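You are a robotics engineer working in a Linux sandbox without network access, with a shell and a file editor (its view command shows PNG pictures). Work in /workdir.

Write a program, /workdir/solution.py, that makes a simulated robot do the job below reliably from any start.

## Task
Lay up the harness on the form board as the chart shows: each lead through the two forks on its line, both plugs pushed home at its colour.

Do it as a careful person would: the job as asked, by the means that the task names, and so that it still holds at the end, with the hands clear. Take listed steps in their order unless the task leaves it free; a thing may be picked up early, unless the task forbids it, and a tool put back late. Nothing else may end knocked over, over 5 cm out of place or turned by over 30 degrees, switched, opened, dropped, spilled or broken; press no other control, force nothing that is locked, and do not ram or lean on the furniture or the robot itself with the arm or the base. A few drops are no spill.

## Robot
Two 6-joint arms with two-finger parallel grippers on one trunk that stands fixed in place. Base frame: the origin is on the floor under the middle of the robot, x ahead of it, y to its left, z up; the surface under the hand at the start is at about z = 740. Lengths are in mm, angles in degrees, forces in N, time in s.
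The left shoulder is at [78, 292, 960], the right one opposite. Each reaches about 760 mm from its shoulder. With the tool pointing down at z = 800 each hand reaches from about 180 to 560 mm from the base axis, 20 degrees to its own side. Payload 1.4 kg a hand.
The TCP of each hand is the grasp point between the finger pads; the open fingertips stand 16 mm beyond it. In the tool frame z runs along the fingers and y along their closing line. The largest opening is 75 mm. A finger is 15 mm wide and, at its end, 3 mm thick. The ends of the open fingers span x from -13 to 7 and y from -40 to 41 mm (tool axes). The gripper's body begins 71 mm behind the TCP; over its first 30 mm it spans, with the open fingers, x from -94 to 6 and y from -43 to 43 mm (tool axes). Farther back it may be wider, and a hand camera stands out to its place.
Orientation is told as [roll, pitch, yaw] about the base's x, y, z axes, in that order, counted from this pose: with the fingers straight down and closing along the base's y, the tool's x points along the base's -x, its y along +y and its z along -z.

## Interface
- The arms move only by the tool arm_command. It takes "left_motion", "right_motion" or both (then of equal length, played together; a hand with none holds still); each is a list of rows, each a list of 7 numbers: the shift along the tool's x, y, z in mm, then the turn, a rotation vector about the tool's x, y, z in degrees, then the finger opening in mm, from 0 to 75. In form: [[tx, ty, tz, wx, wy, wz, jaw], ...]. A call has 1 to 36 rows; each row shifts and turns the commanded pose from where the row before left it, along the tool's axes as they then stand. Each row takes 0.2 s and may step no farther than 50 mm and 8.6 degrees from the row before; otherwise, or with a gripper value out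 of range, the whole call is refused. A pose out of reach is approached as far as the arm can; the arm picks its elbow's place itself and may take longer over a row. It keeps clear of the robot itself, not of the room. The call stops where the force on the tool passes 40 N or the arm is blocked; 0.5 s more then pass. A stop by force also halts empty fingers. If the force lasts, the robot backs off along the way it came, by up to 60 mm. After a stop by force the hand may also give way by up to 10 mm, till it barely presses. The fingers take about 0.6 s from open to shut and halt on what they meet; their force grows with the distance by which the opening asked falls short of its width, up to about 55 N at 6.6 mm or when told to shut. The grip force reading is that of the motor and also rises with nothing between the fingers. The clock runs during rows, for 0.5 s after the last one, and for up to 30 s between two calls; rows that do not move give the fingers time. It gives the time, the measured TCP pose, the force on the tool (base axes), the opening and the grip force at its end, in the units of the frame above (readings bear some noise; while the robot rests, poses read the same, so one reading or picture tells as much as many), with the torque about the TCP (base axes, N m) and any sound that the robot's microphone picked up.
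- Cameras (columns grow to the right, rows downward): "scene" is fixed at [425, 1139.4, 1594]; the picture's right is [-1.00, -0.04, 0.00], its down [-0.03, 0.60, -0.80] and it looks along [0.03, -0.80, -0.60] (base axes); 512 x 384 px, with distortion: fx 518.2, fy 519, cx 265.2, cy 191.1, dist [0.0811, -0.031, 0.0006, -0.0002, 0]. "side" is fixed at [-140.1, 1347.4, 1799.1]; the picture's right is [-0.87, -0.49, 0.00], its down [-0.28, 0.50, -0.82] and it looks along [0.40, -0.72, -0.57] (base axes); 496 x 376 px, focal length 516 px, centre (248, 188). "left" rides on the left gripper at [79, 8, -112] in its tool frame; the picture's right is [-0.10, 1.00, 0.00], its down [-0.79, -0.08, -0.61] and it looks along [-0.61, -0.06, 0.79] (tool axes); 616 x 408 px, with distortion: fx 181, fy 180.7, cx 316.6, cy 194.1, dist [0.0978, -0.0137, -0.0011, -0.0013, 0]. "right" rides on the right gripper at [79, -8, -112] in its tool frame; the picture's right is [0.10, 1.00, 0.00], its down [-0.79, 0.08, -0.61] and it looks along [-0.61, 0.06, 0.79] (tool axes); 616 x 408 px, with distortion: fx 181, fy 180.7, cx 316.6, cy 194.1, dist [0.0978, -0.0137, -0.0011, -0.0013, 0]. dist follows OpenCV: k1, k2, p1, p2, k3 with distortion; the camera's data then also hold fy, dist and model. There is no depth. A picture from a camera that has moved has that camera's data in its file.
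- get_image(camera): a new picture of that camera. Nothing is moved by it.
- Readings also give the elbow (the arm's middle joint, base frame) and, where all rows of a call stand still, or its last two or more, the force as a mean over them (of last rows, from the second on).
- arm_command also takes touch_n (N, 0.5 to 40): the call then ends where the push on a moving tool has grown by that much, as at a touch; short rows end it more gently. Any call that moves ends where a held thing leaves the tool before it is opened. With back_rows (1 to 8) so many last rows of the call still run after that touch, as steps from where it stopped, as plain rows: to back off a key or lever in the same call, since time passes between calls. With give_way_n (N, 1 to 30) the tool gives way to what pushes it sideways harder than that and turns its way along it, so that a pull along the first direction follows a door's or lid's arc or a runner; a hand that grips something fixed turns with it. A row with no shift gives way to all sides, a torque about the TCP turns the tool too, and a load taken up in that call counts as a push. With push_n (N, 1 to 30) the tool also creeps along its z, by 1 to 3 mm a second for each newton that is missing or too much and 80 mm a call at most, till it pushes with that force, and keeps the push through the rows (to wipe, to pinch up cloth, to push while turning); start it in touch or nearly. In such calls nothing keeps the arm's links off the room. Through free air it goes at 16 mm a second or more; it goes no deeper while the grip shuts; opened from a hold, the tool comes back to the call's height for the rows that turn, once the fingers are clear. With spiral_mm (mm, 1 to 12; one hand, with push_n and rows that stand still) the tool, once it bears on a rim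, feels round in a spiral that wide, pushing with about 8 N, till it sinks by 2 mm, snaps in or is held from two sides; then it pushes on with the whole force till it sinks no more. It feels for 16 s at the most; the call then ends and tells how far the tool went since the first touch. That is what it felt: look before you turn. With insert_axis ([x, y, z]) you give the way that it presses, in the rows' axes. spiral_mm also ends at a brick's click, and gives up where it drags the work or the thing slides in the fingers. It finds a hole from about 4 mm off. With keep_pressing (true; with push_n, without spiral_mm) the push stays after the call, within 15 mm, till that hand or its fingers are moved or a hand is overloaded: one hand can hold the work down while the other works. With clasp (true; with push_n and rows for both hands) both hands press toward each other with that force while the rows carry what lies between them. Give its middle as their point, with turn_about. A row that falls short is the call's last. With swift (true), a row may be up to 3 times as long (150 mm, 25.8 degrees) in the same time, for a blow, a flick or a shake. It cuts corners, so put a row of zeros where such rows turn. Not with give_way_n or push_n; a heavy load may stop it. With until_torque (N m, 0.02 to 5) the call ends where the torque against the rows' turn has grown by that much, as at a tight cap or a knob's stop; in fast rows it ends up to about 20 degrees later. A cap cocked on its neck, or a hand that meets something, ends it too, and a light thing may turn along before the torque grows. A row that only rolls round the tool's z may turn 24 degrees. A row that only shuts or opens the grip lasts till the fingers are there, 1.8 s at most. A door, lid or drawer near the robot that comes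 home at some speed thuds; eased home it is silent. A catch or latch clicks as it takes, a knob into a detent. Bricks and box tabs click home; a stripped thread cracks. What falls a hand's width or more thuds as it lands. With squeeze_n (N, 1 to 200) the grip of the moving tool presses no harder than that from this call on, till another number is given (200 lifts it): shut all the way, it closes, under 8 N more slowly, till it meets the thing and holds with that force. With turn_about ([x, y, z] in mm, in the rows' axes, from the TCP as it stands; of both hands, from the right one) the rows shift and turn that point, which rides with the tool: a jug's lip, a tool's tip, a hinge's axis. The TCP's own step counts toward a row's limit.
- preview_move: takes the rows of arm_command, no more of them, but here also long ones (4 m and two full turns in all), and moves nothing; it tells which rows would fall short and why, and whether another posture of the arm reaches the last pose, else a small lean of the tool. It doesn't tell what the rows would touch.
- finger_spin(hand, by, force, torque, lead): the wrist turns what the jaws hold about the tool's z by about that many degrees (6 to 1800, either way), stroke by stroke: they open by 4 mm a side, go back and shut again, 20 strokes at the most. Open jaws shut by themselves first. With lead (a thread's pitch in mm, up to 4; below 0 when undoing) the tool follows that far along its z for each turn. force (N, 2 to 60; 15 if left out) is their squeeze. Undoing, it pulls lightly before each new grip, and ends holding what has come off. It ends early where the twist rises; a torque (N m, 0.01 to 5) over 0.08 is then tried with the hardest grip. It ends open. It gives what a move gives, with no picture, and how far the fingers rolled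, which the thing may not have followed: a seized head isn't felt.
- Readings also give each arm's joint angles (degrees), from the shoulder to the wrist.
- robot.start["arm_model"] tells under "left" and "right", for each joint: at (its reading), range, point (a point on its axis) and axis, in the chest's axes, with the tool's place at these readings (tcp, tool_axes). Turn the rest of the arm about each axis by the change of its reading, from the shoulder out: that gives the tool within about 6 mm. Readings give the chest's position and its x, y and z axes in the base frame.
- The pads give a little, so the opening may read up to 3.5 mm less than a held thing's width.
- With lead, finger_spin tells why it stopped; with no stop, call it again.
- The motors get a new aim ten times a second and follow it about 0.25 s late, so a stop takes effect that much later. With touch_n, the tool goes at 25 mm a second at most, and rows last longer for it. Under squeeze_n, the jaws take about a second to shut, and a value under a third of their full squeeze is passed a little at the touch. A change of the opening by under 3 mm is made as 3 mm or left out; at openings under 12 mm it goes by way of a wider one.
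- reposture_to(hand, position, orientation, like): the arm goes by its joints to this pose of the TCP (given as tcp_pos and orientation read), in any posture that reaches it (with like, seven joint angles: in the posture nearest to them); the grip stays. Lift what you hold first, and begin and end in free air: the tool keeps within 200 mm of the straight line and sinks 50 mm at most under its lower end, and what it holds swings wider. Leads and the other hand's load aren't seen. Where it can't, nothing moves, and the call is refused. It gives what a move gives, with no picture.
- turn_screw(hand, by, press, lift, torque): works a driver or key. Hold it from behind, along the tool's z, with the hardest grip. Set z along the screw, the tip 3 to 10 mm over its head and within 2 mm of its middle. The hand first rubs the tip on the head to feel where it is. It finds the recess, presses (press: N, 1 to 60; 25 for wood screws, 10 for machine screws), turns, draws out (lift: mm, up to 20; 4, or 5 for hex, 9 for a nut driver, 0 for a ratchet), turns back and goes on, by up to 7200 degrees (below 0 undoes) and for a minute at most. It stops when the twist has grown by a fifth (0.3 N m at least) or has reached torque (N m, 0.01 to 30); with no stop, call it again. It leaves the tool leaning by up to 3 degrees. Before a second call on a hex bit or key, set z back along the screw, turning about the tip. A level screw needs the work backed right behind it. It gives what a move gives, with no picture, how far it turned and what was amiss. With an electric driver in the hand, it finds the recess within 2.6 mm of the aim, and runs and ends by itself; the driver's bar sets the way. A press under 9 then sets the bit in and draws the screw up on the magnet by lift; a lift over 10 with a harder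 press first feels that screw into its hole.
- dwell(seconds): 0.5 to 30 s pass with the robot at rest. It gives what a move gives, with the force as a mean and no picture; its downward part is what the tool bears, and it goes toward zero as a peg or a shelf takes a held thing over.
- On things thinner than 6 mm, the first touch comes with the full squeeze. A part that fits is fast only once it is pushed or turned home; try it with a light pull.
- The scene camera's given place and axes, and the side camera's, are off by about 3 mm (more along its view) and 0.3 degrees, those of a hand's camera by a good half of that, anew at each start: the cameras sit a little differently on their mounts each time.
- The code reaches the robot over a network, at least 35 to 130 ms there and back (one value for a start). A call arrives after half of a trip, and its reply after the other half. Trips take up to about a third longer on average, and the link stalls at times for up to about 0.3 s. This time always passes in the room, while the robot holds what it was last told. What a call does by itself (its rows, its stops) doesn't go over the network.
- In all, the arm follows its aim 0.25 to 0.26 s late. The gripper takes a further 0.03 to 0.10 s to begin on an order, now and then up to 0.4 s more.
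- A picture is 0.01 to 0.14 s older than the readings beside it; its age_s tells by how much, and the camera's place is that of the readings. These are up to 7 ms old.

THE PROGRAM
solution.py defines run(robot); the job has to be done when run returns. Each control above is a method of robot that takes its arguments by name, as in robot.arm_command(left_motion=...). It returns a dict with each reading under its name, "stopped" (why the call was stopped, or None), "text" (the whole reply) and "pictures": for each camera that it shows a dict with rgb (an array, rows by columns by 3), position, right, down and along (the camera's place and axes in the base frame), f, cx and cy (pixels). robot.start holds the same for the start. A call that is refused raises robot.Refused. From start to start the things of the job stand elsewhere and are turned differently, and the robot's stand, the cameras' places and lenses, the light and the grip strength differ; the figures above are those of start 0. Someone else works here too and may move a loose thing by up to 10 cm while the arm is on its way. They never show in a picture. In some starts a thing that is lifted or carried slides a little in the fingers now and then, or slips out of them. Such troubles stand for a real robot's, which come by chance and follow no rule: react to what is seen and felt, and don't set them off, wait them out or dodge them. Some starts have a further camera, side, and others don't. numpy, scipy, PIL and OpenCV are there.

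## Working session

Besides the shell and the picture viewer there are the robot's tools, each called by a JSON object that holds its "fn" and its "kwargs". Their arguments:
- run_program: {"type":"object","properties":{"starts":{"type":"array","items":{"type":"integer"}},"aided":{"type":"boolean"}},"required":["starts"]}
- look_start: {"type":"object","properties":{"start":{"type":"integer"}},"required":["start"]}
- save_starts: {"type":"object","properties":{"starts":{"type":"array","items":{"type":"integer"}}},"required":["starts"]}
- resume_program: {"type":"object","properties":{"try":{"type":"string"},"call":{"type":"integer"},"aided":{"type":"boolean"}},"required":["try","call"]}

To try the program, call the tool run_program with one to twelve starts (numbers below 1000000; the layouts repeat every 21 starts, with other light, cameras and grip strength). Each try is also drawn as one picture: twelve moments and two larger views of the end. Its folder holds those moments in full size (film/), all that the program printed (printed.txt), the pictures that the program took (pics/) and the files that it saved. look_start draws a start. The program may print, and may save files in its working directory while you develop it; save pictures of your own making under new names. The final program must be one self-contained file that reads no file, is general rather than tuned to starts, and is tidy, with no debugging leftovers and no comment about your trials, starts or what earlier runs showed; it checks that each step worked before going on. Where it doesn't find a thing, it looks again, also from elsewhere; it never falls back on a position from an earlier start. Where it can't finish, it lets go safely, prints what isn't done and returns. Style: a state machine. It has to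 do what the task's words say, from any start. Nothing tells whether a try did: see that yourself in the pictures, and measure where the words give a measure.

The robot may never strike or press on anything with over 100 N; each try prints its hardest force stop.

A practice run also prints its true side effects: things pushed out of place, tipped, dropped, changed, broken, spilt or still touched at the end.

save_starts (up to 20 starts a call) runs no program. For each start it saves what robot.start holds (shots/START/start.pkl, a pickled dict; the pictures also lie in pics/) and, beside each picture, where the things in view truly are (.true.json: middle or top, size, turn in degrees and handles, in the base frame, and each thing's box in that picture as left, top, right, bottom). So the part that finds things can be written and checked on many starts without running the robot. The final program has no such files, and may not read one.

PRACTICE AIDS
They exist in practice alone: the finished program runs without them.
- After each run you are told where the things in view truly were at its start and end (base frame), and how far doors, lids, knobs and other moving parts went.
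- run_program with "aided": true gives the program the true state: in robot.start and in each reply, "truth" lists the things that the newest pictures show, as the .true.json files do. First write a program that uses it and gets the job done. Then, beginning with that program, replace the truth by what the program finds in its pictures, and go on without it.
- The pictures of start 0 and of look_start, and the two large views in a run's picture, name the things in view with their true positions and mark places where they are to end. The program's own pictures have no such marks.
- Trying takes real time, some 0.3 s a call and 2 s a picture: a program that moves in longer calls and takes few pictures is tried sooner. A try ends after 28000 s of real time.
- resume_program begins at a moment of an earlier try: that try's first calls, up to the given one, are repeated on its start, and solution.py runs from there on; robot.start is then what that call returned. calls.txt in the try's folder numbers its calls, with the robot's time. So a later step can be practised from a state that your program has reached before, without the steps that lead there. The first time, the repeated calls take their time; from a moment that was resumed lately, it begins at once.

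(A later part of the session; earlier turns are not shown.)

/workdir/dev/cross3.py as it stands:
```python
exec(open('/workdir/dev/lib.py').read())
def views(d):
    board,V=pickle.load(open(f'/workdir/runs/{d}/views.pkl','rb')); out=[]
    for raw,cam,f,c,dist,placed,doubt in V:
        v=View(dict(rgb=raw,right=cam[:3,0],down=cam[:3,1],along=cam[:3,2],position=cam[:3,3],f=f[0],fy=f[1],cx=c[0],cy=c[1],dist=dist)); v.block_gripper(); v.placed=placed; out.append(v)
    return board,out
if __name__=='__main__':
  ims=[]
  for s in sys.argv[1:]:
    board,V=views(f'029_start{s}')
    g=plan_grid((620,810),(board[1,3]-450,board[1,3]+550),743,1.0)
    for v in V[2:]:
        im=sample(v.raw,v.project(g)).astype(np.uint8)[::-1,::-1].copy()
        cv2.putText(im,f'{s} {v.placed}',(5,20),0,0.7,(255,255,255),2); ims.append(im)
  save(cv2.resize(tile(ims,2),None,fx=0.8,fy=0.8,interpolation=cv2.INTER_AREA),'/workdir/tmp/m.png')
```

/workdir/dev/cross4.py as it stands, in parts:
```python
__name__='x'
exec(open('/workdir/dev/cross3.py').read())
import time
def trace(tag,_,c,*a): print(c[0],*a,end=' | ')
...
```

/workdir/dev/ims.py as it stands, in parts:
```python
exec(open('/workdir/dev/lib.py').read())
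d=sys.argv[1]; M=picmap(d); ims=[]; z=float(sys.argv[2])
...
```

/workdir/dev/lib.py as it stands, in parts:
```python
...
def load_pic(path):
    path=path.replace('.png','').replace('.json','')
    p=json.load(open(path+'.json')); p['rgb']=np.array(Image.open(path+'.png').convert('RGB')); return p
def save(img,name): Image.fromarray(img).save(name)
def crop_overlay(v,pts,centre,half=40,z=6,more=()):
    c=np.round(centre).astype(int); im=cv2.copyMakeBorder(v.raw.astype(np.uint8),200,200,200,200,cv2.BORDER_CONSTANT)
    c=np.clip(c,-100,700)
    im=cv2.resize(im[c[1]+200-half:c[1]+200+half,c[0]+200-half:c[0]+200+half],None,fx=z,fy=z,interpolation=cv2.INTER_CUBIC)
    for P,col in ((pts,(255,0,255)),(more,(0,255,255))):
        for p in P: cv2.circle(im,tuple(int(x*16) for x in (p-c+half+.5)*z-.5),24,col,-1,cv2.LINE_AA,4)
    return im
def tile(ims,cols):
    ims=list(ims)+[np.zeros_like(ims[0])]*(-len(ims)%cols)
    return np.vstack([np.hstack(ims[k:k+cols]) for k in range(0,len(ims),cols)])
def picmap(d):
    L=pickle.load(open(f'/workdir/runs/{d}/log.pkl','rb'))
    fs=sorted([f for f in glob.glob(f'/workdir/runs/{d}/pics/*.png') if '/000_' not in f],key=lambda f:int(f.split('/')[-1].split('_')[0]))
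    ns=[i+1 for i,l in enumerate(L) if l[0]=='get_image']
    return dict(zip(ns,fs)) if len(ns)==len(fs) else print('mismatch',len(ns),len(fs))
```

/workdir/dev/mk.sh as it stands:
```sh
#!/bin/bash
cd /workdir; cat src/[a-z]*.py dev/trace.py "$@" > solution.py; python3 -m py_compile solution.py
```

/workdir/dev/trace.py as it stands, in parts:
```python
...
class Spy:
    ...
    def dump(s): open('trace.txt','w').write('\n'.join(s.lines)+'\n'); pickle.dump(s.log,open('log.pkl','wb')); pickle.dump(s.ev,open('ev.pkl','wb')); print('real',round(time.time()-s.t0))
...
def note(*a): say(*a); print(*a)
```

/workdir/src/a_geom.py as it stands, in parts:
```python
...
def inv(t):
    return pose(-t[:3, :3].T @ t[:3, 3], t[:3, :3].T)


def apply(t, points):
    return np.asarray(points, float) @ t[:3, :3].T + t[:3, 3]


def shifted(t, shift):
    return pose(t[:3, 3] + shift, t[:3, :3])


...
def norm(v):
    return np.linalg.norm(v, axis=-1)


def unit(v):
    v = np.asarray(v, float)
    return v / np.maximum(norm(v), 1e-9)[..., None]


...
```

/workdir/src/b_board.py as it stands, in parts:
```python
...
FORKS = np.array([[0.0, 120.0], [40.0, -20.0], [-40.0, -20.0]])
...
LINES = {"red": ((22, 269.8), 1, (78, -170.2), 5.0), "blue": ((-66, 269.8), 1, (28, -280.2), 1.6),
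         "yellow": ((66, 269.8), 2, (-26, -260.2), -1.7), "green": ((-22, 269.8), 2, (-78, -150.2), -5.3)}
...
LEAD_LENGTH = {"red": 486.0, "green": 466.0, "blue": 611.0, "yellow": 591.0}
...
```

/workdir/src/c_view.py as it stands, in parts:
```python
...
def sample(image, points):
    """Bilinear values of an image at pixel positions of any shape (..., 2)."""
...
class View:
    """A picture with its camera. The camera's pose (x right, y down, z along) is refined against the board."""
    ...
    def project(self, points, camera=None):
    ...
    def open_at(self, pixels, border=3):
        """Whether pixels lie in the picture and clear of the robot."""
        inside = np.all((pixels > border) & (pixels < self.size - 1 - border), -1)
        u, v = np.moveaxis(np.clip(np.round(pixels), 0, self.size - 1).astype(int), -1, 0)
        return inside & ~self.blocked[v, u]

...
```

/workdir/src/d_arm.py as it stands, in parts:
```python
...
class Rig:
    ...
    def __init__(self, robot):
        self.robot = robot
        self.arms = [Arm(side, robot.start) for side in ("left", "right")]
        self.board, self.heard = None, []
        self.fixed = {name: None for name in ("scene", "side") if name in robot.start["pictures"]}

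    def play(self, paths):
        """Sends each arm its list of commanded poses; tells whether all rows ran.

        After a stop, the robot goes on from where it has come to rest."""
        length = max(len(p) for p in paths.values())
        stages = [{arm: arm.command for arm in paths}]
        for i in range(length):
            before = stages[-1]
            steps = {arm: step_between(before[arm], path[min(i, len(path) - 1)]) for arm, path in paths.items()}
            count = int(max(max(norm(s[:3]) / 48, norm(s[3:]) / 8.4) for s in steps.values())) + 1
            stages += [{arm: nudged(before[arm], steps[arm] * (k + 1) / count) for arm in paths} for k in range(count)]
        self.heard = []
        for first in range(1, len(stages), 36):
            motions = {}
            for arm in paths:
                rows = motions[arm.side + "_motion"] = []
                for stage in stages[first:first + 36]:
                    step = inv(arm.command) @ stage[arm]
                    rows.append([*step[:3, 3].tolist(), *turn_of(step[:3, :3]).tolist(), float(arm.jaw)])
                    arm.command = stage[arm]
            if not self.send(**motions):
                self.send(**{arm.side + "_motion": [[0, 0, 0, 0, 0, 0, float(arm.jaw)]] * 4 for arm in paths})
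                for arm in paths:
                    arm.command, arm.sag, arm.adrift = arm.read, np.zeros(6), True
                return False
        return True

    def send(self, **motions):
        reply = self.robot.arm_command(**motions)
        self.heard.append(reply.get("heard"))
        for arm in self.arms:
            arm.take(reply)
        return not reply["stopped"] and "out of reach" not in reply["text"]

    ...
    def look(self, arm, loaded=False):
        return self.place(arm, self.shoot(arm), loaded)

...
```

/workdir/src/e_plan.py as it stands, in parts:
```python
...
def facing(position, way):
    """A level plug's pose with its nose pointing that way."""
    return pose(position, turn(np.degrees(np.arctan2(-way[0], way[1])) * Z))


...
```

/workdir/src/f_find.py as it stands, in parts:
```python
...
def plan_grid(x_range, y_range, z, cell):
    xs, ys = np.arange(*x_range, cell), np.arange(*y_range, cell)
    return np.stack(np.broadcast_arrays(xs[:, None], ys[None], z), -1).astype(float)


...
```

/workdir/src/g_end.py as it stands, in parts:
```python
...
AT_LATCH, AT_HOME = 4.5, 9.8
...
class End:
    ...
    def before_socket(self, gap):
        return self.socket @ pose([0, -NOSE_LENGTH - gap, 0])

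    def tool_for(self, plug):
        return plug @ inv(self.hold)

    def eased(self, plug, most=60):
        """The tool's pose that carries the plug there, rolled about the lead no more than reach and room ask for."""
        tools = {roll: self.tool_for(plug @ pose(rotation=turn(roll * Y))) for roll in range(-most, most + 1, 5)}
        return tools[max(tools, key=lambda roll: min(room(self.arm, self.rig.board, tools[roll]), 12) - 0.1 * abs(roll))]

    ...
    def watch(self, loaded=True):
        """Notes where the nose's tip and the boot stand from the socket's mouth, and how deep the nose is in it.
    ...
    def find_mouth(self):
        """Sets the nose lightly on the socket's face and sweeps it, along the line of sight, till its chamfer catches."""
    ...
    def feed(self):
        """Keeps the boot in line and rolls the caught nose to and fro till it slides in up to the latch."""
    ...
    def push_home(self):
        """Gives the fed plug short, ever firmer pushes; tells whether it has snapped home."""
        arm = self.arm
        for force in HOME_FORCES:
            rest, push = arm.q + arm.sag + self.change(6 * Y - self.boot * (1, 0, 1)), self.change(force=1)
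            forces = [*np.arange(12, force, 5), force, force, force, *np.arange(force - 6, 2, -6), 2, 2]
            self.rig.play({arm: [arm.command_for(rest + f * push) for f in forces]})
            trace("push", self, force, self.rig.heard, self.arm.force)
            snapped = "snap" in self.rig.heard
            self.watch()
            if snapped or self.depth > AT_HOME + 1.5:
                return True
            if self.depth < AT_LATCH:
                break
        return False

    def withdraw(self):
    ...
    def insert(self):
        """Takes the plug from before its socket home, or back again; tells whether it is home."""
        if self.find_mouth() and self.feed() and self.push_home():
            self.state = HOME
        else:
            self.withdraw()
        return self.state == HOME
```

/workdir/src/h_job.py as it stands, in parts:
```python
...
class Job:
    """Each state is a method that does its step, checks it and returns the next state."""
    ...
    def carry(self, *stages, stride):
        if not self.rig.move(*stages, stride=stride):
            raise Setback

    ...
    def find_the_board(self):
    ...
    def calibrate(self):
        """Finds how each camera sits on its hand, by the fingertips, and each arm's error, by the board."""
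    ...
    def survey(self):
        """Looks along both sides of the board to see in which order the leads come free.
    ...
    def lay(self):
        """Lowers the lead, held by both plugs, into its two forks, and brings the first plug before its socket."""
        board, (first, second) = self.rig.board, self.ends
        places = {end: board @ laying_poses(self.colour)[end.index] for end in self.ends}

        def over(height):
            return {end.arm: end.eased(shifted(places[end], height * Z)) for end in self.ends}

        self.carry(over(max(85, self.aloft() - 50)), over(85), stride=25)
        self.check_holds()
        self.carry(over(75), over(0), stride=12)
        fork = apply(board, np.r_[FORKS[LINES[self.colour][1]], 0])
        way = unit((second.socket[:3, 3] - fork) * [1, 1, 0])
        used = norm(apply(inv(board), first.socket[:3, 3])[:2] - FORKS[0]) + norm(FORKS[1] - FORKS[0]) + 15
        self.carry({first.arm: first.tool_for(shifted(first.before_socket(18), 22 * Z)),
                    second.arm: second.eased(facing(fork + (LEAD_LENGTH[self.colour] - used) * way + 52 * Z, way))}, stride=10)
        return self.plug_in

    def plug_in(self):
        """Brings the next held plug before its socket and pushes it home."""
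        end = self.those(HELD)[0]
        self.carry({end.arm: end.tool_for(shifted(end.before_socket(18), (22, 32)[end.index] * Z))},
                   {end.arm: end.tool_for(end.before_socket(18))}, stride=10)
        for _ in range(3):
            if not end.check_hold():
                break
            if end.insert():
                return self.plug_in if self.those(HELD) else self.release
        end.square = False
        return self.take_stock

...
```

View /workdir/tmp/m.png

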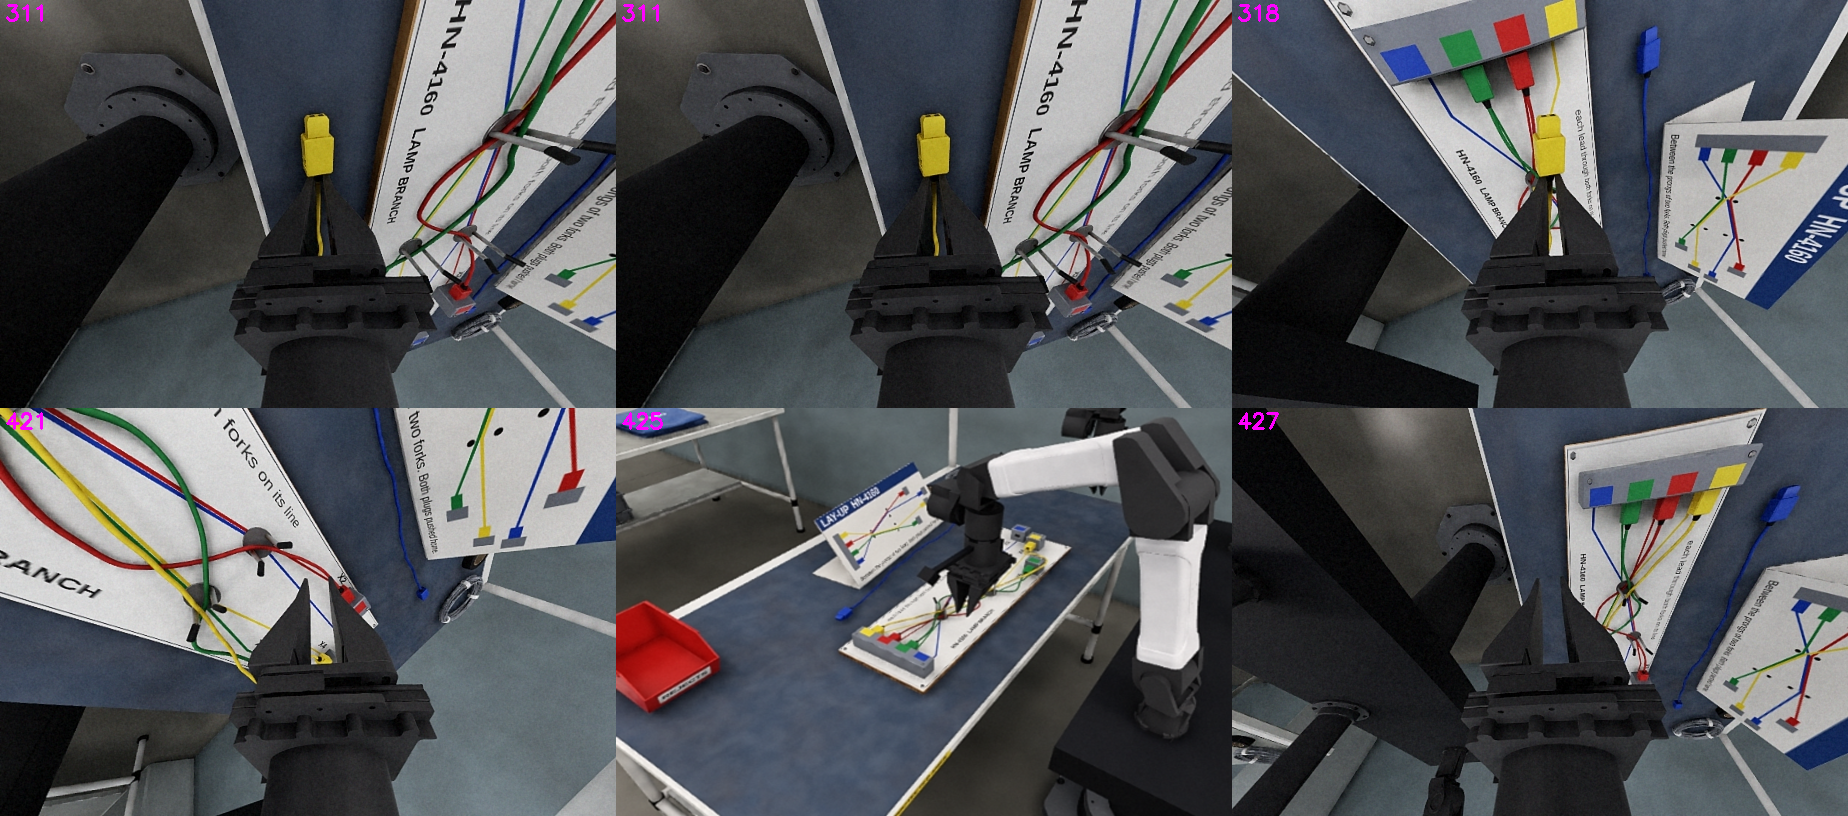

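```bash
cd /workdir; python3 - <<'E'
exec(open('/workdir/dev/lib.py').read())
M=picmap('030_start7'); ims=[]
print([(k,v.split('_')[-1][0]) for k,v in M.items() if 316<k<440 and v.split('_')[-1][0]!='l'][:60])
for n,h in ((319,110),(356,110),(362,110),(411,110),(423,90),(425,45),(426,45),(max(M),45)):
    n=min(M,key=lambda k:abs(k-n)); v=View(load_pic(M[n])); c=v.project((460,-100,770))
    im=crop_overlay(v,[],np.array(c,float),h,1); im=cv2.resize(im,(450,450),interpolation=cv2.INTER_CUBIC); cv2.putText(im,str(n),(5,20),0,0.7,(255,0,255),2); ims.append(im)
save(tile(ims,4),'/workdir/tmp/m.png')
E
awk '$1>=311 && $1<=328' runs/030_start7/trace.txt | cut -c1-190
```

```text
[(319, 'r'), (320, 'r'), (356, 'r'), (357, 'r'), (359, 'r'), (360, 'r'), (362, 'r'), (363, 'r'), (365, 'r'), (367, 'r'), (368, 'r'), (370, 'r'), (371, 'r'), (373, 'r'), (374, 'r'), (376, 'r'), (377, 'r'), (379, 'r'), (380, 'r'), (382, 'r'), (383, 'r'), (385, 'r'), (386, 'r'), (388, 'r'), (389, 'r'), (392, 'r'), (395, 'r'), (396, 'r'), (399, 'r'), (400, 'r'), (410, 'r'), (411, 'r'), (413, 'r'), (414, 'r'), (425, 's'), (426, 's'), (428, 'r'), (429, 'r'), (432, 's'), (433, 's'), (436, 'r'), (437, 'r'), (439, 'r')]
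311 shut yA (147, 201) 0.98 boot [ 1.7 -0.5 10.6] [16.  -2.1  4.5] w 7.0 err [-0.9 -0.6 -0.9] y-1 p-3 [-1.3 -0.8  4.5]
311 STATE  lift yellow
312 ~ left sag [ 0.1 -0.1 -0.1  0.1  0.   0.2]
312 ~ right sag [ 0.2 -0.  -0.1 -0.4  0.2  0.5]
313 moving  [-1.6 -0.3 -0.3]
314 hold yA (186, 211) 0.88 boot [ 1.8 -0.6 10.5] [15.4 -2.   4.2] w 7.0 err [ 1.  -0.8 -0.5] y-1 p-3
315 moving  [-0.9 -1.6  0.6]
316 hold yB (126, 137) 0.98 boot [ 3.6 -0.   6.4] [ 2.8 -0.6  2.4] w 7.0 err [0.8 0.6 1.5] y0 p2
316 STATE  lay yellow
317 ~ left sag [-0.  -0.1 -0.3  0.1 -0.  -0.1]
317 ~ right sag [ 0.4 -0.2 -0.  -0.3  0.3  0.7]
318 hold yA (187, 214) 0.91 boot [ 1.7 -0.5 10.6] [15.6 -2.2  3.2] w 7.0 err [ 0.1 -1.2 -1.5] y0 p-2
319 moving  [-1.2 -1.4  0.3]
320 hold yB (140, 163) 0.93 boot [3.5 0.1 6.3] [ 2.7 -1.4  2.3] w 7.0 err [ 0.1 -0.3  1.3] y0 p0
321 ~ left sag [-0.1 -0.1  0.  -0.3  0.1 -0.2]
321 ~ right sag [ 0.3 -0.2  0.1 -0.4  0.3  0.5]
322 ~ left sag [-0.2  0.1 -0.5 -0.4  0.5 -0.1]
322 ~ right sag [ 0.2 -0.1 -0.1 -0.4  0.3  0.2]
322 STATE  plug_in yellow
323 ~ left sag [-0.3  0.  -0.3 -0.9  0.8 -0.1]
324 hold yA (172, 203) 0.95 boot [ 1.6 -0.4 10.6] [15.  -2.5  3.8] w 7.0 err [ 0.8 -0.6 -2.1] y0 p-3
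325 ~ left sag [-0.7 -0.1 -0.2 -1.4  1.1 -0.2]
326 nose yA (172, 207) 0.91  err [ 0.8 -0.8 -2.4] y-0 p-3 TRUE [ -5.6 -16.8  -1.2] p2 [ -4.7 -17.6  -4.7] -9.9 [ -5.7 -61.6  -4.1] [ 1.7 -0.6 10.6] 7.0
328 nose yA (171, 206) 0.93  err [ 0.9 -1.  -1.7] y-0 p-3 TRUE [ -5.6 -10.8  -1.6] p1 [ -4.6 -11.8  -4.4] -9.9 [ -5.6 -55.8  -3.1] [ 1.7 -0.5 10.6] 7.0
```

View /workdir/tmp/m.png

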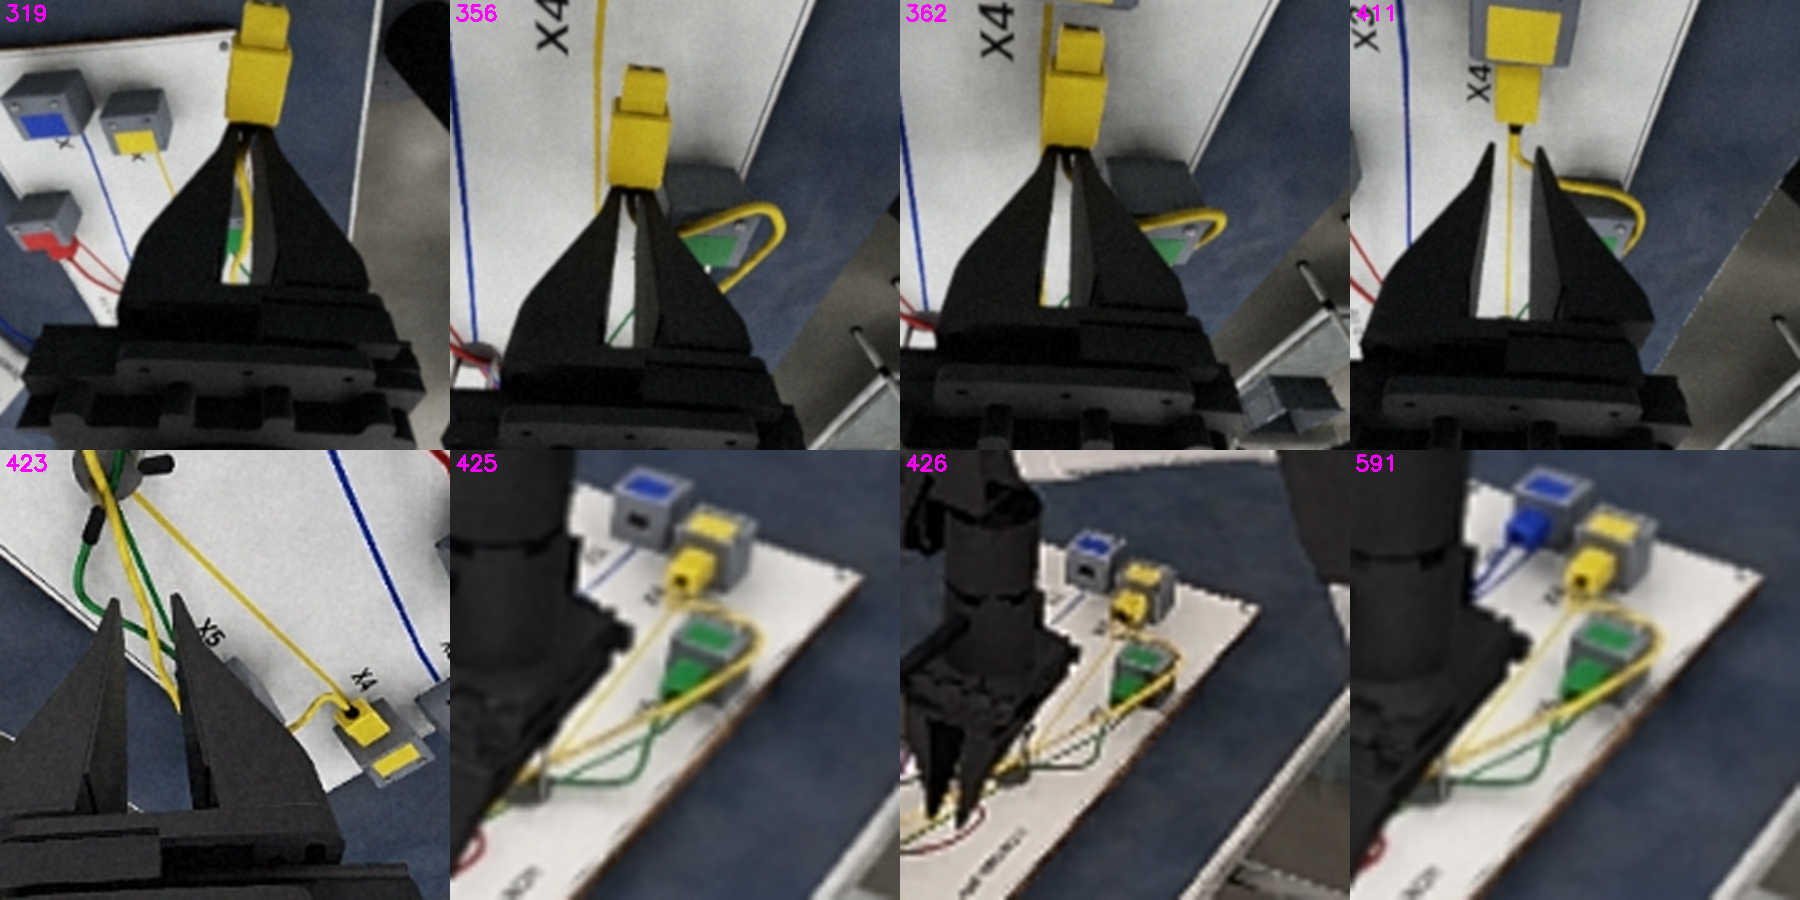

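```bash
cd /workdir; for d in runs/029_*; do echo -n "$(stat -c %y $d/log.pkl | cut -c12-19) "; done; echo; for d in runs/030_*; do echo -n "$(stat -c %y $d/log.pkl | cut -c12-19) "; done; echo; grep -h ' push ' runs/02[67]_*/trace.txt runs/030_start[357]/trace.txt | awk '{print $4, ($0 ~ /snap/)}' | sort | uniq -c | tr '\n' ';'
python3 - <<'E'
def sub(p,pairs):
    s=open(p).read()
    for a,b in pairs:
        assert s.count(a)==1,(p,a,s.count(a))
        s=s.replace(a,b)
    open(p,'w').write(s)
s=open('src/h_job.py').read()
a=s.index("        fork = apply(board, np.r_[FORKS[LINES[self.colour][1]], 0])"); b=s.index("    def plug_in(")
s=s[:a]+'''        fork = apply(board, np.r_[FORKS[LINES[self.colour][1]], 0])
        laid, way = (places[second][:3, 3] - fork) * (1, 1, 0), unit((second.socket[:3, 3] - fork) * (1, 1, 0))

        def stretched(length, way):
            return second.eased(facing(fork + length * way + 58 * Z, way))

        used = norm(apply(inv(board), first.socket[:3, 3])[:2] - FORKS[0]) + norm(FORKS[1] - FORKS[0]) + 15
        self.carry({second.arm: stretched(norm(laid) + 4, unit(unit(laid) + way))}, {second.arm: stretched(norm(laid) + 4, way)},
                   {first.arm: first.tool_for(shifted(first.before_socket(18), 22 * Z)),
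                    second.arm: stretched(LEAD_LENGTH[self.colour] - used, way)}, stride=10)
        return self.plug_in

'''+s[b:]
s=s.replace('''        """Lowers the lead, held by both plugs, into its two forks, and brings the first plug before its socket."""''','''        """Lowers the lead, held by both plugs, into its two forks, and brings the first plug before its socket.

        The second plug swings round its fork at full stretch, so that no slack drapes over another socket."""''')
open('src/h_job.py','w').write(s)
sub('src/d_arm.py',[("        self.heard = []\n        for first","        for first"),
("self.board, self.heard = None, []","self.board, self.snapped = None, False"),
("""        self.heard.append(reply.get("heard"))
""","""        self.snapped |= "snap" in str(reply.get("heard"))
""")])
sub('src/g_end.py',[("""            trace("push", self, force, self.rig.heard, self.arm.force)
            snapped = "snap" in self.rig.heard
            self.watch()
            if snapped or self.depth > AT_HOME + 1.5:
                return True
            if self.depth < AT_LATCH:
                break
        return False
""","""            trace("push", self, force, "snap" * self.rig.snapped or "-", self.arm.force)
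            self.watch()
            if self.rig.snapped or self.depth < AT_LATCH:
                break
        return self.rig.snapped
"""),
("""        if self.find_mouth() and self.feed() and self.push_home():""","""        self.rig.snapped = False
        if self.find_mouth() and self.feed() and self.push_home():""")])
E
cat > dev/e24.py <<'E'


def run(robot):
    robot=Spy(robot); job=Job(robot); rig=job.rig
    job.find_the_board(); job.calibrate()
    V=[]; look=rig.look
    def spy(arm):
        v=look(arm); V.append((v.raw.astype(np.uint8),v.camera,v.focal,v.centre,v.dist,v.placed,v.doubt)); return v
    rig.look=spy; job.survey(); note(job.waiting[:4])
    pickle.dump((rig.board,V),open('views.pkl','wb'))
    robot.dump()
E
bash dev/mk.sh dev/e24.py
```

```text
07:29:59 07:29:08 07:29:38 07:29:04 07:29:08 07:29:35 07:29:39 07:29:59 07:29:38 07:29:13 07:29:58 07:30:05 
08:30:32 07:58:30 07:59:42 08:02:49 
     11 27 0;     59 27 1;      1 28 0;     23 28 1;      7 31 0;      4 31 1;      1 33 0;      4 34 0;      3 34 1;      1 38 0;      1 43 0;
```

{"fn": "run_program", "kwargs": {"starts": [1,11,12,13,14,15,16,17,18,19], "aided": true}}

```text
start 1: the program ran to its end; ended at 27 s after 21 calls; force stops 0; side effects: none; picture: runs/031_start1/film.png
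truly, at the start (base frame, mm): red lead middle [360.0, 209.0, 743.0]; red plug middle [366.0, 454.0, 747.0], turned -1.0 degrees; red plug middle [354.0, -36.0, 747.0], turned 179.0 degrees; blue lead middle [660.0, -74.0, 743.0]; blue plug middle [661.0, 233.0, 747.0], turned 0.0 degrees; blue plug middle [658.0, -381.0, 747.0], turned 180.0 degrees; yellow lead middle [749.0, 187.0, 743.0]; yellow plug middle [784.0, 482.0, 747.0], turned -7.0 degrees; yellow plug middle [713.0, -108.0, 747.0], turned 173.0 degrees; green lead middle [393.0, -187.0, 743.0]; green plug middle [384.0, 48.0, 747.0], turned 2.0 degrees; green plug middle [402.0, -422.0, 747.0], turned -178.0 degrees
truly, at the end (base frame, mm): red lead middle [360.0, 209.0, 743.0]; red plug middle [366.0, 454.0, 747.0], turned -1.0 degrees; red plug middle [354.0, -36.0, 747.0], turned 179.0 degrees; blue lead middle [660.0, -74.0, 743.0]; blue plug middle [661.0, 233.0, 747.0], turned 0.0 degrees; blue plug middle [658.0, -381.0, 747.0], turned 180.0 degrees; yellow lead middle [749.0, 187.0, 743.0]; yellow plug middle [784.0, 482.0, 747.0], turned -7.0 degrees; yellow plug middle [713.0, -108.0, 747.0], turned 173.0 degrees; green lead middle [393.0, -187.0, 743.0]; green plug middle [384.0, 48.0, 747.0], turned 2.0 degrees; green plug middle [402.0, -422.0, 747.0], turned -178.0 degrees
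['red', 'green', 'blue', 'yellow']
real 60

start 11: the program ran to its end; ended at 25 s after 21 calls; force stops 0; side effects: none; picture: runs/031_start11/film.png
truly, at the start (base frame, mm): red lead middle [384.0, 182.0, 743.0]; red plug middle [415.0, 425.0, 747.0], turned -7.0 degrees; red plug middle [353.0, -62.0, 747.0], turned 173.0 degrees; blue lead middle [750.0, -56.0, 743.0]; blue plug middle [773.0, 244.0, 747.0], turned 12.0 degrees; blue plug middle [729.0, -361.0, 747.0], turned 175.0 degrees; yellow lead middle [678.0, 117.0, 743.0]; yellow plug middle [667.0, 414.0, 747.0], turned 2.0 degrees; yellow plug middle [688.0, -180.0, 747.0], turned -178.0 degrees; green lead middle [403.0, -213.0, 743.0]; green plug middle [383.0, 21.0, 747.0], turned 5.0 degrees; green plug middle [423.0, -448.0, 747.0], turned -175.0 degrees
truly, at the end (base frame, mm): red lead middle [384.0, 182.0, 743.0]; red plug middle [415.0, 425.0, 747.0], turned -7.0 degrees; red plug middle [353.0, -62.0, 747.0], turned 173.0 degrees; blue lead middle [750.0, -56.0, 743.0]; blue plug middle [773.0, 244.0, 747.0], turned 12.0 degrees; blue plug middle [729.0, -361.0, 747.0], turned 175.0 degrees; yellow lead middle [678.0, 117.0, 743.0]; yellow plug middle [667.0, 414.0, 747.0], turned 2.0 degrees; yellow plug middle [688.0, -180.0, 747.0], turned -178.0 degrees; green lead middle [403.0, -213.0, 743.0]; green plug middle [383.0, 21.0, 747.0], turned 5.0 degrees; green plug middle [423.0, -448.0, 747.0], turned -175.0 degrees
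['red', 'green', 'blue', 'yellow']
real 59

start 12: the program ran to its end; ended at 26 s after 22 calls; force stops 0; side effects: none; picture: runs/031_start12/film.png
truly, at the start (base frame, mm): red lead middle [368.0, 247.0, 743.0]; red plug middle [381.0, 492.0, 747.0], turned -3.0 degrees; red plug middle [355.0, 2.0, 747.0], turned 177.0 degrees; blue lead middle [653.0, -138.0, 743.0]; blue plug middle [676.0, 169.0, 747.0], turned -4.0 degrees; blue plug middle [631.0, -444.0, 747.0], turned 176.0 degrees; yellow lead middle [722.0, 164.0, 743.0]; yellow plug middle [699.0, 460.0, 747.0], turned 5.0 degrees; yellow plug middle [746.0, -132.0, 747.0], turned -175.0 degrees; green lead middle [375.0, -149.0, 743.0]; green plug middle [391.0, 86.0, 747.0], turned -4.0 degrees; green plug middle [359.0, -384.0, 747.0], turned 176.0 degrees
truly, at the end (base frame, mm): red lead middle [368.0, 247.0, 743.0]; red plug middle [381.0, 492.0, 747.0], turned -3.0 degrees; red plug middle [355.0, 2.0, 747.0], turned 177.0 degrees; blue lead middle [653.0, -138.0, 743.0]; blue plug middle [676.0, 169.0, 747.0], turned -4.0 degrees; blue plug middle [631.0, -444.0, 747.0], turned 176.0 degrees; yellow lead middle [722.0, 164.0, 743.0]; yellow plug middle [699.0, 460.0, 747.0], turned 5.0 degrees; yellow plug middle [746.0, -132.0, 747.0], turned -175.0 degrees; green lead middle [375.0, -149.0, 743.0]; green plug middle [391.0, 86.0, 747.0], turned -4.0 degrees; green plug middle [359.0, -384.0, 747.0], turned 176.0 degrees
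['red', 'green', 'blue', 'yellow']
real 52

start 13: the program ran to its end; ended at 27 s after 21 calls; force stops 0; side effects: none; picture: runs/031_start13/film.png
truly, at the start (base frame, mm): red lead middle [384.0, 209.0, 743.0]; red plug middle [402.0, 454.0, 747.0], turned -4.0 degrees; red plug middle [365.0, -35.0, 747.0], turned 176.0 degrees; blue lead middle [745.0, -48.0, 743.0]; blue plug middle [758.0, 259.0, 747.0], turned -2.0 degrees; blue plug middle [732.0, -355.0, 747.0], turned 178.0 degrees; yellow lead middle [671.0, 187.0, 743.0]; yellow plug middle [618.0, 479.0, 747.0], turned 10.0 degrees; yellow plug middle [724.0, -106.0, 747.0], turned -170.0 degrees; green lead middle [404.0, -180.0, 743.0]; green plug middle [398.0, 55.0, 747.0], turned 2.0 degrees; green plug middle [411.0, -415.0, 747.0], turned -178.0 degrees
truly, at the end (base frame, mm): red lead middle [384.0, 209.0, 743.0]; red plug middle [402.0, 454.0, 747.0], turned -4.0 degrees; red plug middle [365.0, -35.0, 747.0], turned 176.0 degrees; blue lead middle [745.0, -48.0, 743.0]; blue plug middle [758.0, 259.0, 747.0], turned -2.0 degrees; blue plug middle [732.0, -355.0, 747.0], turned 178.0 degrees; yellow lead middle [671.0, 187.0, 743.0]; yellow plug middle [618.0, 479.0, 747.0], turned 10.0 degrees; yellow plug middle [724.0, -106.0, 747.0], turned -170.0 degrees; green lead middle [404.0, -180.0, 743.0]; green plug middle [398.0, 55.0, 747.0], turned 2.0 degrees; green plug middle [411.0, -415.0, 747.0], turned -178.0 degrees
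['red', 'green', 'blue', 'yellow']
real 57

start 14: the program ran to its end; ended at 26 s after 22 calls; force stops 0; side effects: none; picture: runs/031_start14/film.png
truly, at the start (base frame, mm): red lead middle [375.0, 175.0, 743.0]; red plug middle [388.0, 419.0, 747.0], turned -3.0 degrees; red plug middle [362.0, -70.0, 747.0], turned 177.0 degrees; blue lead middle [659.0, -89.0, 743.0]; blue plug middle [666.0, 218.0, 747.0], turned -1.0 degrees; blue plug middle [652.0, -397.0, 747.0], turned 179.0 degrees; yellow lead middle [777.0, 43.0, 743.0]; yellow plug middle [788.0, 338.0, 747.0], turned -2.0 degrees; yellow plug middle [768.0, -250.0, 748.0], turned 166.0 degrees; green lead middle [387.0, -238.0, 743.0]; green plug middle [386.0, -3.0, 747.0], turned 0.0 degrees; green plug middle [389.0, -473.0, 747.0], turned -180.0 degrees
truly, at the end (base frame, mm): red lead middle [375.0, 175.0, 743.0]; red plug middle [388.0, 419.0, 747.0], turned -3.0 degrees; red plug middle [362.0, -70.0, 747.0], turned 177.0 degrees; blue lead middle [659.0, -89.0, 743.0]; blue plug middle [666.0, 218.0, 747.0], turned -1.0 degrees; blue plug middle [652.0, -397.0, 747.0], turned 179.0 degrees; yellow lead middle [777.0, 43.0, 743.0]; yellow plug middle [788.0, 338.0, 747.0], turned -2.0 degrees; yellow plug middle [768.0, -250.0, 748.0], turned 166.0 degrees; green lead middle [387.0, -238.0, 743.0]; green plug middle [386.0, -3.0, 747.0], turned 0.0 degrees; green plug middle [389.0, -473.0, 747.0], turned -180.0 degrees
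['red', 'green', 'blue', 'yellow']
real 62

start 15: the program ran to its end; ended at 27 s after 21 calls; force stops 0; side effects: none; picture: runs/031_start15/film.png
truly, at the start (base frame, mm): red lead middle [376.0, 136.0, 743.0]; red plug middle [399.0, 380.0, 747.0], turned -5.0 degrees; red plug middle [353.0, -108.0, 747.0], turned 175.0 degrees; blue lead middle [654.0, -267.0, 743.0]; blue plug middle [677.0, 39.0, 747.0], turned -4.0 degrees; blue plug middle [632.0, -574.0, 747.0], turned 176.0 degrees; yellow lead middle [720.0, 21.0, 743.0]; yellow plug middle [714.0, 318.0, 747.0], turned 1.0 degrees; yellow plug middle [725.0, -276.0, 747.0], turned -179.0 degrees; green lead middle [412.0, -276.0, 743.0]; green plug middle [397.0, -41.0, 747.0], turned 4.0 degrees; green plug middle [428.0, -511.0, 747.0], turned -176.0 degrees
truly, at the end (base frame, mm): red lead middle [376.0, 136.0, 743.0]; red plug middle [399.0, 380.0, 747.0], turned -5.0 degrees; red plug middle [353.0, -108.0, 747.0], turned 175.0 degrees; blue lead middle [654.0, -267.0, 743.0]; blue plug middle [677.0, 39.0, 747.0], turned -4.0 degrees; blue plug middle [632.0, -574.0, 747.0], turned 176.0 degrees; yellow lead middle [720.0, 21.0, 743.0]; yellow plug middle [714.0, 318.0, 747.0], turned 1.0 degrees; yellow plug middle [725.0, -276.0, 747.0], turned -179.0 degrees; green lead middle [412.0, -276.0, 743.0]; green plug middle [397.0, -41.0, 747.0], turned 4.0 degrees; green plug middle [428.0, -511.0, 747.0], turned -176.0 degrees
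['red', 'green', 'blue', 'yellow']
real 65

start 16: the program ran to its end; ended at 26 s after 21 calls; force stops 0; side effects: none; picture: runs/031_start16/film.png
truly, at the start (base frame, mm): red lead middle [374.0, 106.0, 743.0]; red plug middle [399.0, 350.0, 747.0], turned -5.0 degrees; red plug middle [355.0, -138.0, 747.0], turned 176.0 degrees; blue lead middle [702.0, -36.0, 743.0]; blue plug middle [728.0, 271.0, 747.0], turned -5.0 degrees; blue plug middle [677.0, -342.0, 747.0], turned 175.0 degrees; yellow lead middle [745.0, 142.0, 743.0]; yellow plug middle [757.0, 439.0, 747.0], turned -2.0 degrees; yellow plug middle [734.0, -155.0, 747.0], turned 178.0 degrees; green lead middle [394.0, -198.0, 743.0]; green plug middle [387.0, 37.0, 747.0], turned 0.0 degrees; green plug middle [404.0, -433.0, 747.0], turned -177.0 degrees
truly, at the end (base frame, mm): red lead middle [374.0, 106.0, 743.0]; red plug middle [399.0, 350.0, 747.0], turned -5.0 degrees; red plug middle [355.0, -138.0, 747.0], turned 176.0 degrees; blue lead middle [702.0, -36.0, 743.0]; blue plug middle [728.0, 271.0, 747.0], turned -5.0 degrees; blue plug middle [677.0, -342.0, 747.0], turned 175.0 degrees; yellow lead middle [745.0, 142.0, 743.0]; yellow plug middle [757.0, 439.0, 747.0], turned -2.0 degrees; yellow plug middle [734.0, -155.0, 747.0], turned 178.0 degrees; green lead middle [394.0, -198.0, 743.0]; green plug middle [387.0, 37.0, 747.0], turned 0.0 degrees; green plug middle [404.0, -433.0, 747.0], turned -177.0 degrees
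['red', 'green', 'blue', 'yellow']
real 52

start 17: the program ran to its end; ended at 27 s after 21 calls; force stops 0; side effects: none; picture: runs/031_start17/film.png
truly, at the start (base frame, mm): red lead middle [353.0, 167.0, 743.0]; red plug middle [357.0, 412.0, 747.0], turned -1.0 degrees; red plug middle [349.0, -78.0, 747.0], turned 179.0 degrees; blue lead middle [757.0, -38.0, 743.0]; blue plug middle [795.0, 267.0, 747.0], turned -7.0 degrees; blue plug middle [719.0, -343.0, 747.0], turned 173.0 degrees; yellow lead middle [705.0, 202.0, 743.0]; yellow plug middle [696.0, 499.0, 747.0], turned 2.0 degrees; yellow plug middle [714.0, -95.0, 747.0], turned -178.0 degrees; green lead middle [391.0, -127.0, 743.0]; green plug middle [386.0, 109.0, 747.0], turned 1.0 degrees; green plug middle [396.0, -362.0, 747.0], turned -179.0 degrees
truly, at the end (base frame, mm): red lead middle [353.0, 167.0, 743.0]; red plug middle [357.0, 412.0, 747.0], turned -1.0 degrees; red plug middle [349.0, -78.0, 747.0], turned 179.0 degrees; blue lead middle [757.0, -38.0, 743.0]; blue plug middle [795.0, 267.0, 747.0], turned -7.0 degrees; blue plug middle [719.0, -343.0, 747.0], turned 173.0 degrees; yellow lead middle [705.0, 202.0, 743.0]; yellow plug middle [696.0, 499.0, 747.0], turned 2.0 degrees; yellow plug middle [714.0, -95.0, 747.0], turned -178.0 degrees; green lead middle [391.0, -127.0, 743.0]; green plug middle [386.0, 109.0, 747.0], turned 1.0 degrees; green plug middle [396.0, -362.0, 747.0], turned -179.0 degrees
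['red', 'green', 'blue', 'yellow']
real 65

start 18: the program ran to its end; ended at 26 s after 21 calls; force stops 0; side effects: none; picture: runs/031_start18/film.png
truly, at the start (base frame, mm): red lead middle [363.0, -11.0, 743.0]; red plug middle [378.0, 234.0, 747.0], turned -3.0 degrees; red plug middle [349.0, -255.0, 747.0], turned 177.0 degrees; blue lead middle [650.0, -308.0, 743.0]; blue plug middle [651.0, -1.0, 747.0], turned 4.0 degrees; blue plug middle [630.0, -614.0, 747.0], turned 175.0 degrees; yellow lead middle [670.0, 109.0, 743.0]; yellow plug middle [633.0, 404.0, 747.0], turned 7.0 degrees; yellow plug middle [705.0, -186.0, 747.0], turned -173.0 degrees; green lead middle [407.0, -278.0, 743.0]; green plug middle [388.0, -43.0, 747.0], turned 5.0 degrees; green plug middle [427.0, -512.0, 747.0], turned -175.0 degrees
truly, at the end (base frame, mm): red lead middle [363.0, -11.0, 743.0]; red plug middle [378.0, 234.0, 747.0], turned -3.0 degrees; red plug middle [349.0, -255.0, 747.0], turned 177.0 degrees; blue lead middle [650.0, -308.0, 743.0]; blue plug middle [651.0, -1.0, 747.0], turned 4.0 degrees; blue plug middle [630.0, -614.0, 747.0], turned 175.0 degrees; yellow lead middle [670.0, 109.0, 743.0]; yellow plug middle [633.0, 404.0, 747.0], turned 7.0 degrees; yellow plug middle [705.0, -186.0, 747.0], turned -173.0 degrees; green lead middle [407.0, -278.0, 743.0]; green plug middle [388.0, -43.0, 747.0], turned 5.0 degrees; green plug middle [427.0, -512.0, 747.0], turned -175.0 degrees
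['red', 'green', 'blue', 'yellow']
real 64

start 19: the program ran to its end; ended at 25 s after 21 calls; force stops 0; side effects: none; picture: runs/031_start19/film.png
truly, at the start (base frame, mm): red lead middle [359.0, 238.0, 743.0]; red plug middle [361.0, 483.0, 747.0], turned -1.0 degrees; red plug middle [356.0, -7.0, 747.0], turned 179.0 degrees; blue lead middle [681.0, -125.0, 743.0]; blue plug middle [649.0, 181.0, 747.0], turned 7.0 degrees; blue plug middle [705.0, -431.0, 747.0], turned -176.0 degrees; yellow lead middle [682.0, 47.0, 744.0]; yellow plug middle [669.0, 344.0, 747.0], turned 2.0 degrees; yellow plug middle [686.0, -249.0, 750.0], turned -179.0 degrees; green lead middle [388.0, -148.0, 743.0]; green plug middle [384.0, 88.0, 747.0], turned 1.0 degrees; green plug middle [392.0, -383.0, 747.0], turned -179.0 degrees
truly, at the end (base frame, mm): red lead middle [359.0, 238.0, 743.0]; red plug middle [361.0, 483.0, 747.0], turned -1.0 degrees; red plug middle [356.0, -7.0, 747.0], turned 179.0 degrees; blue lead middle [681.0, -125.0, 743.0]; blue plug middle [649.0, 181.0, 747.0], turned 7.0 degrees; blue plug middle [705.0, -431.0, 747.0], turned -176.0 degrees; yellow lead middle [682.0, 47.0, 744.0]; yellow plug middle [669.0, 344.0, 747.0], turned 2.0 degrees; yellow plug middle [686.0, -249.0, 750.0], turned -179.0 degrees; green lead middle [388.0, -148.0, 743.0]; green plug middle [384.0, 88.0, 747.0], turned 1.0 degrees; green plug middle [392.0, -383.0, 747.0], turned -179.0 degrees
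['red', 'green', 'yellow', 'blue']
real 62
```

```bash
cd /workdir; cat > dev/mosaic.py <<'E'
__name__='x'
exec(open('/workdir/dev/cross3.py').read())
ims=[]
for d in sys.argv[1:]:
    board,V=views(d)
    g=plan_grid((100,300),(-450,520),-9,1.0); P=apply(board,g); near=np.full(g.shape[:2],450.); im=np.zeros(g.shape,np.uint8)
    for v in V:
        px=v.project(P); far=norm(P-v.camera[:3,3]); b=v.open_at(px)&(far<near); im[b]=sample(v.raw,px[b]); near[b]=far[b]
    im=im[::-1,::-1].copy(); cv2.putText(im,d,(5,20),0,0.7,(255,255,255),2); ims.append(im)
save(cv2.resize(tile(ims,2),None,fx=0.9,fy=0.9,interpolation=cv2.INTER_AREA),'/workdir/tmp/m.png')
E
python3 dev/mosaic.py 031_start{1,11,13,14,16,17,18,19} 029_start{2,7}; for s in 1 11 12 13 14 15 16 17 18 19; do echo -n "$s: "; grep -h ' rank ' runs/031_start$s/trace.txt | cut -d' ' -f3- | tr '\n' ';'; echo; done
```

```text
1:  red 495 0.0; green 414 0.0; blue 608 0.0; yellow 570 0.0;
11:  red 469 0.0; green 435 0.0; blue 581 0.0; yellow 596 0.0;
12:  red 420 0.0; green 507 0.0; blue 580 0.0; yellow 549 0.0;
13:  red 452 0.0; green 469 0.0; blue 660 0.0; yellow 525 0.0;
14:  red 490 0.0; green 412 0.0; blue 628 0.0; yellow 615 0.0;
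15:  red 439 0.0; green 463 0.0; blue 576 0.0; yellow 590 0.0;
16:  red 531 0.0; green 454 0.0; blue 659 0.0; yellow 578 0.0;
17:  red 533 0.0; green 475 0.0; blue 631 0.0; yellow 563 0.0;
18:  red 534 0.0; green 465 0.0; blue 516 0.0; yellow 510 0.0;
19:  red 429 0.0; green 501 0.0; blue 457 3.7; yellow 638 0.0;
```

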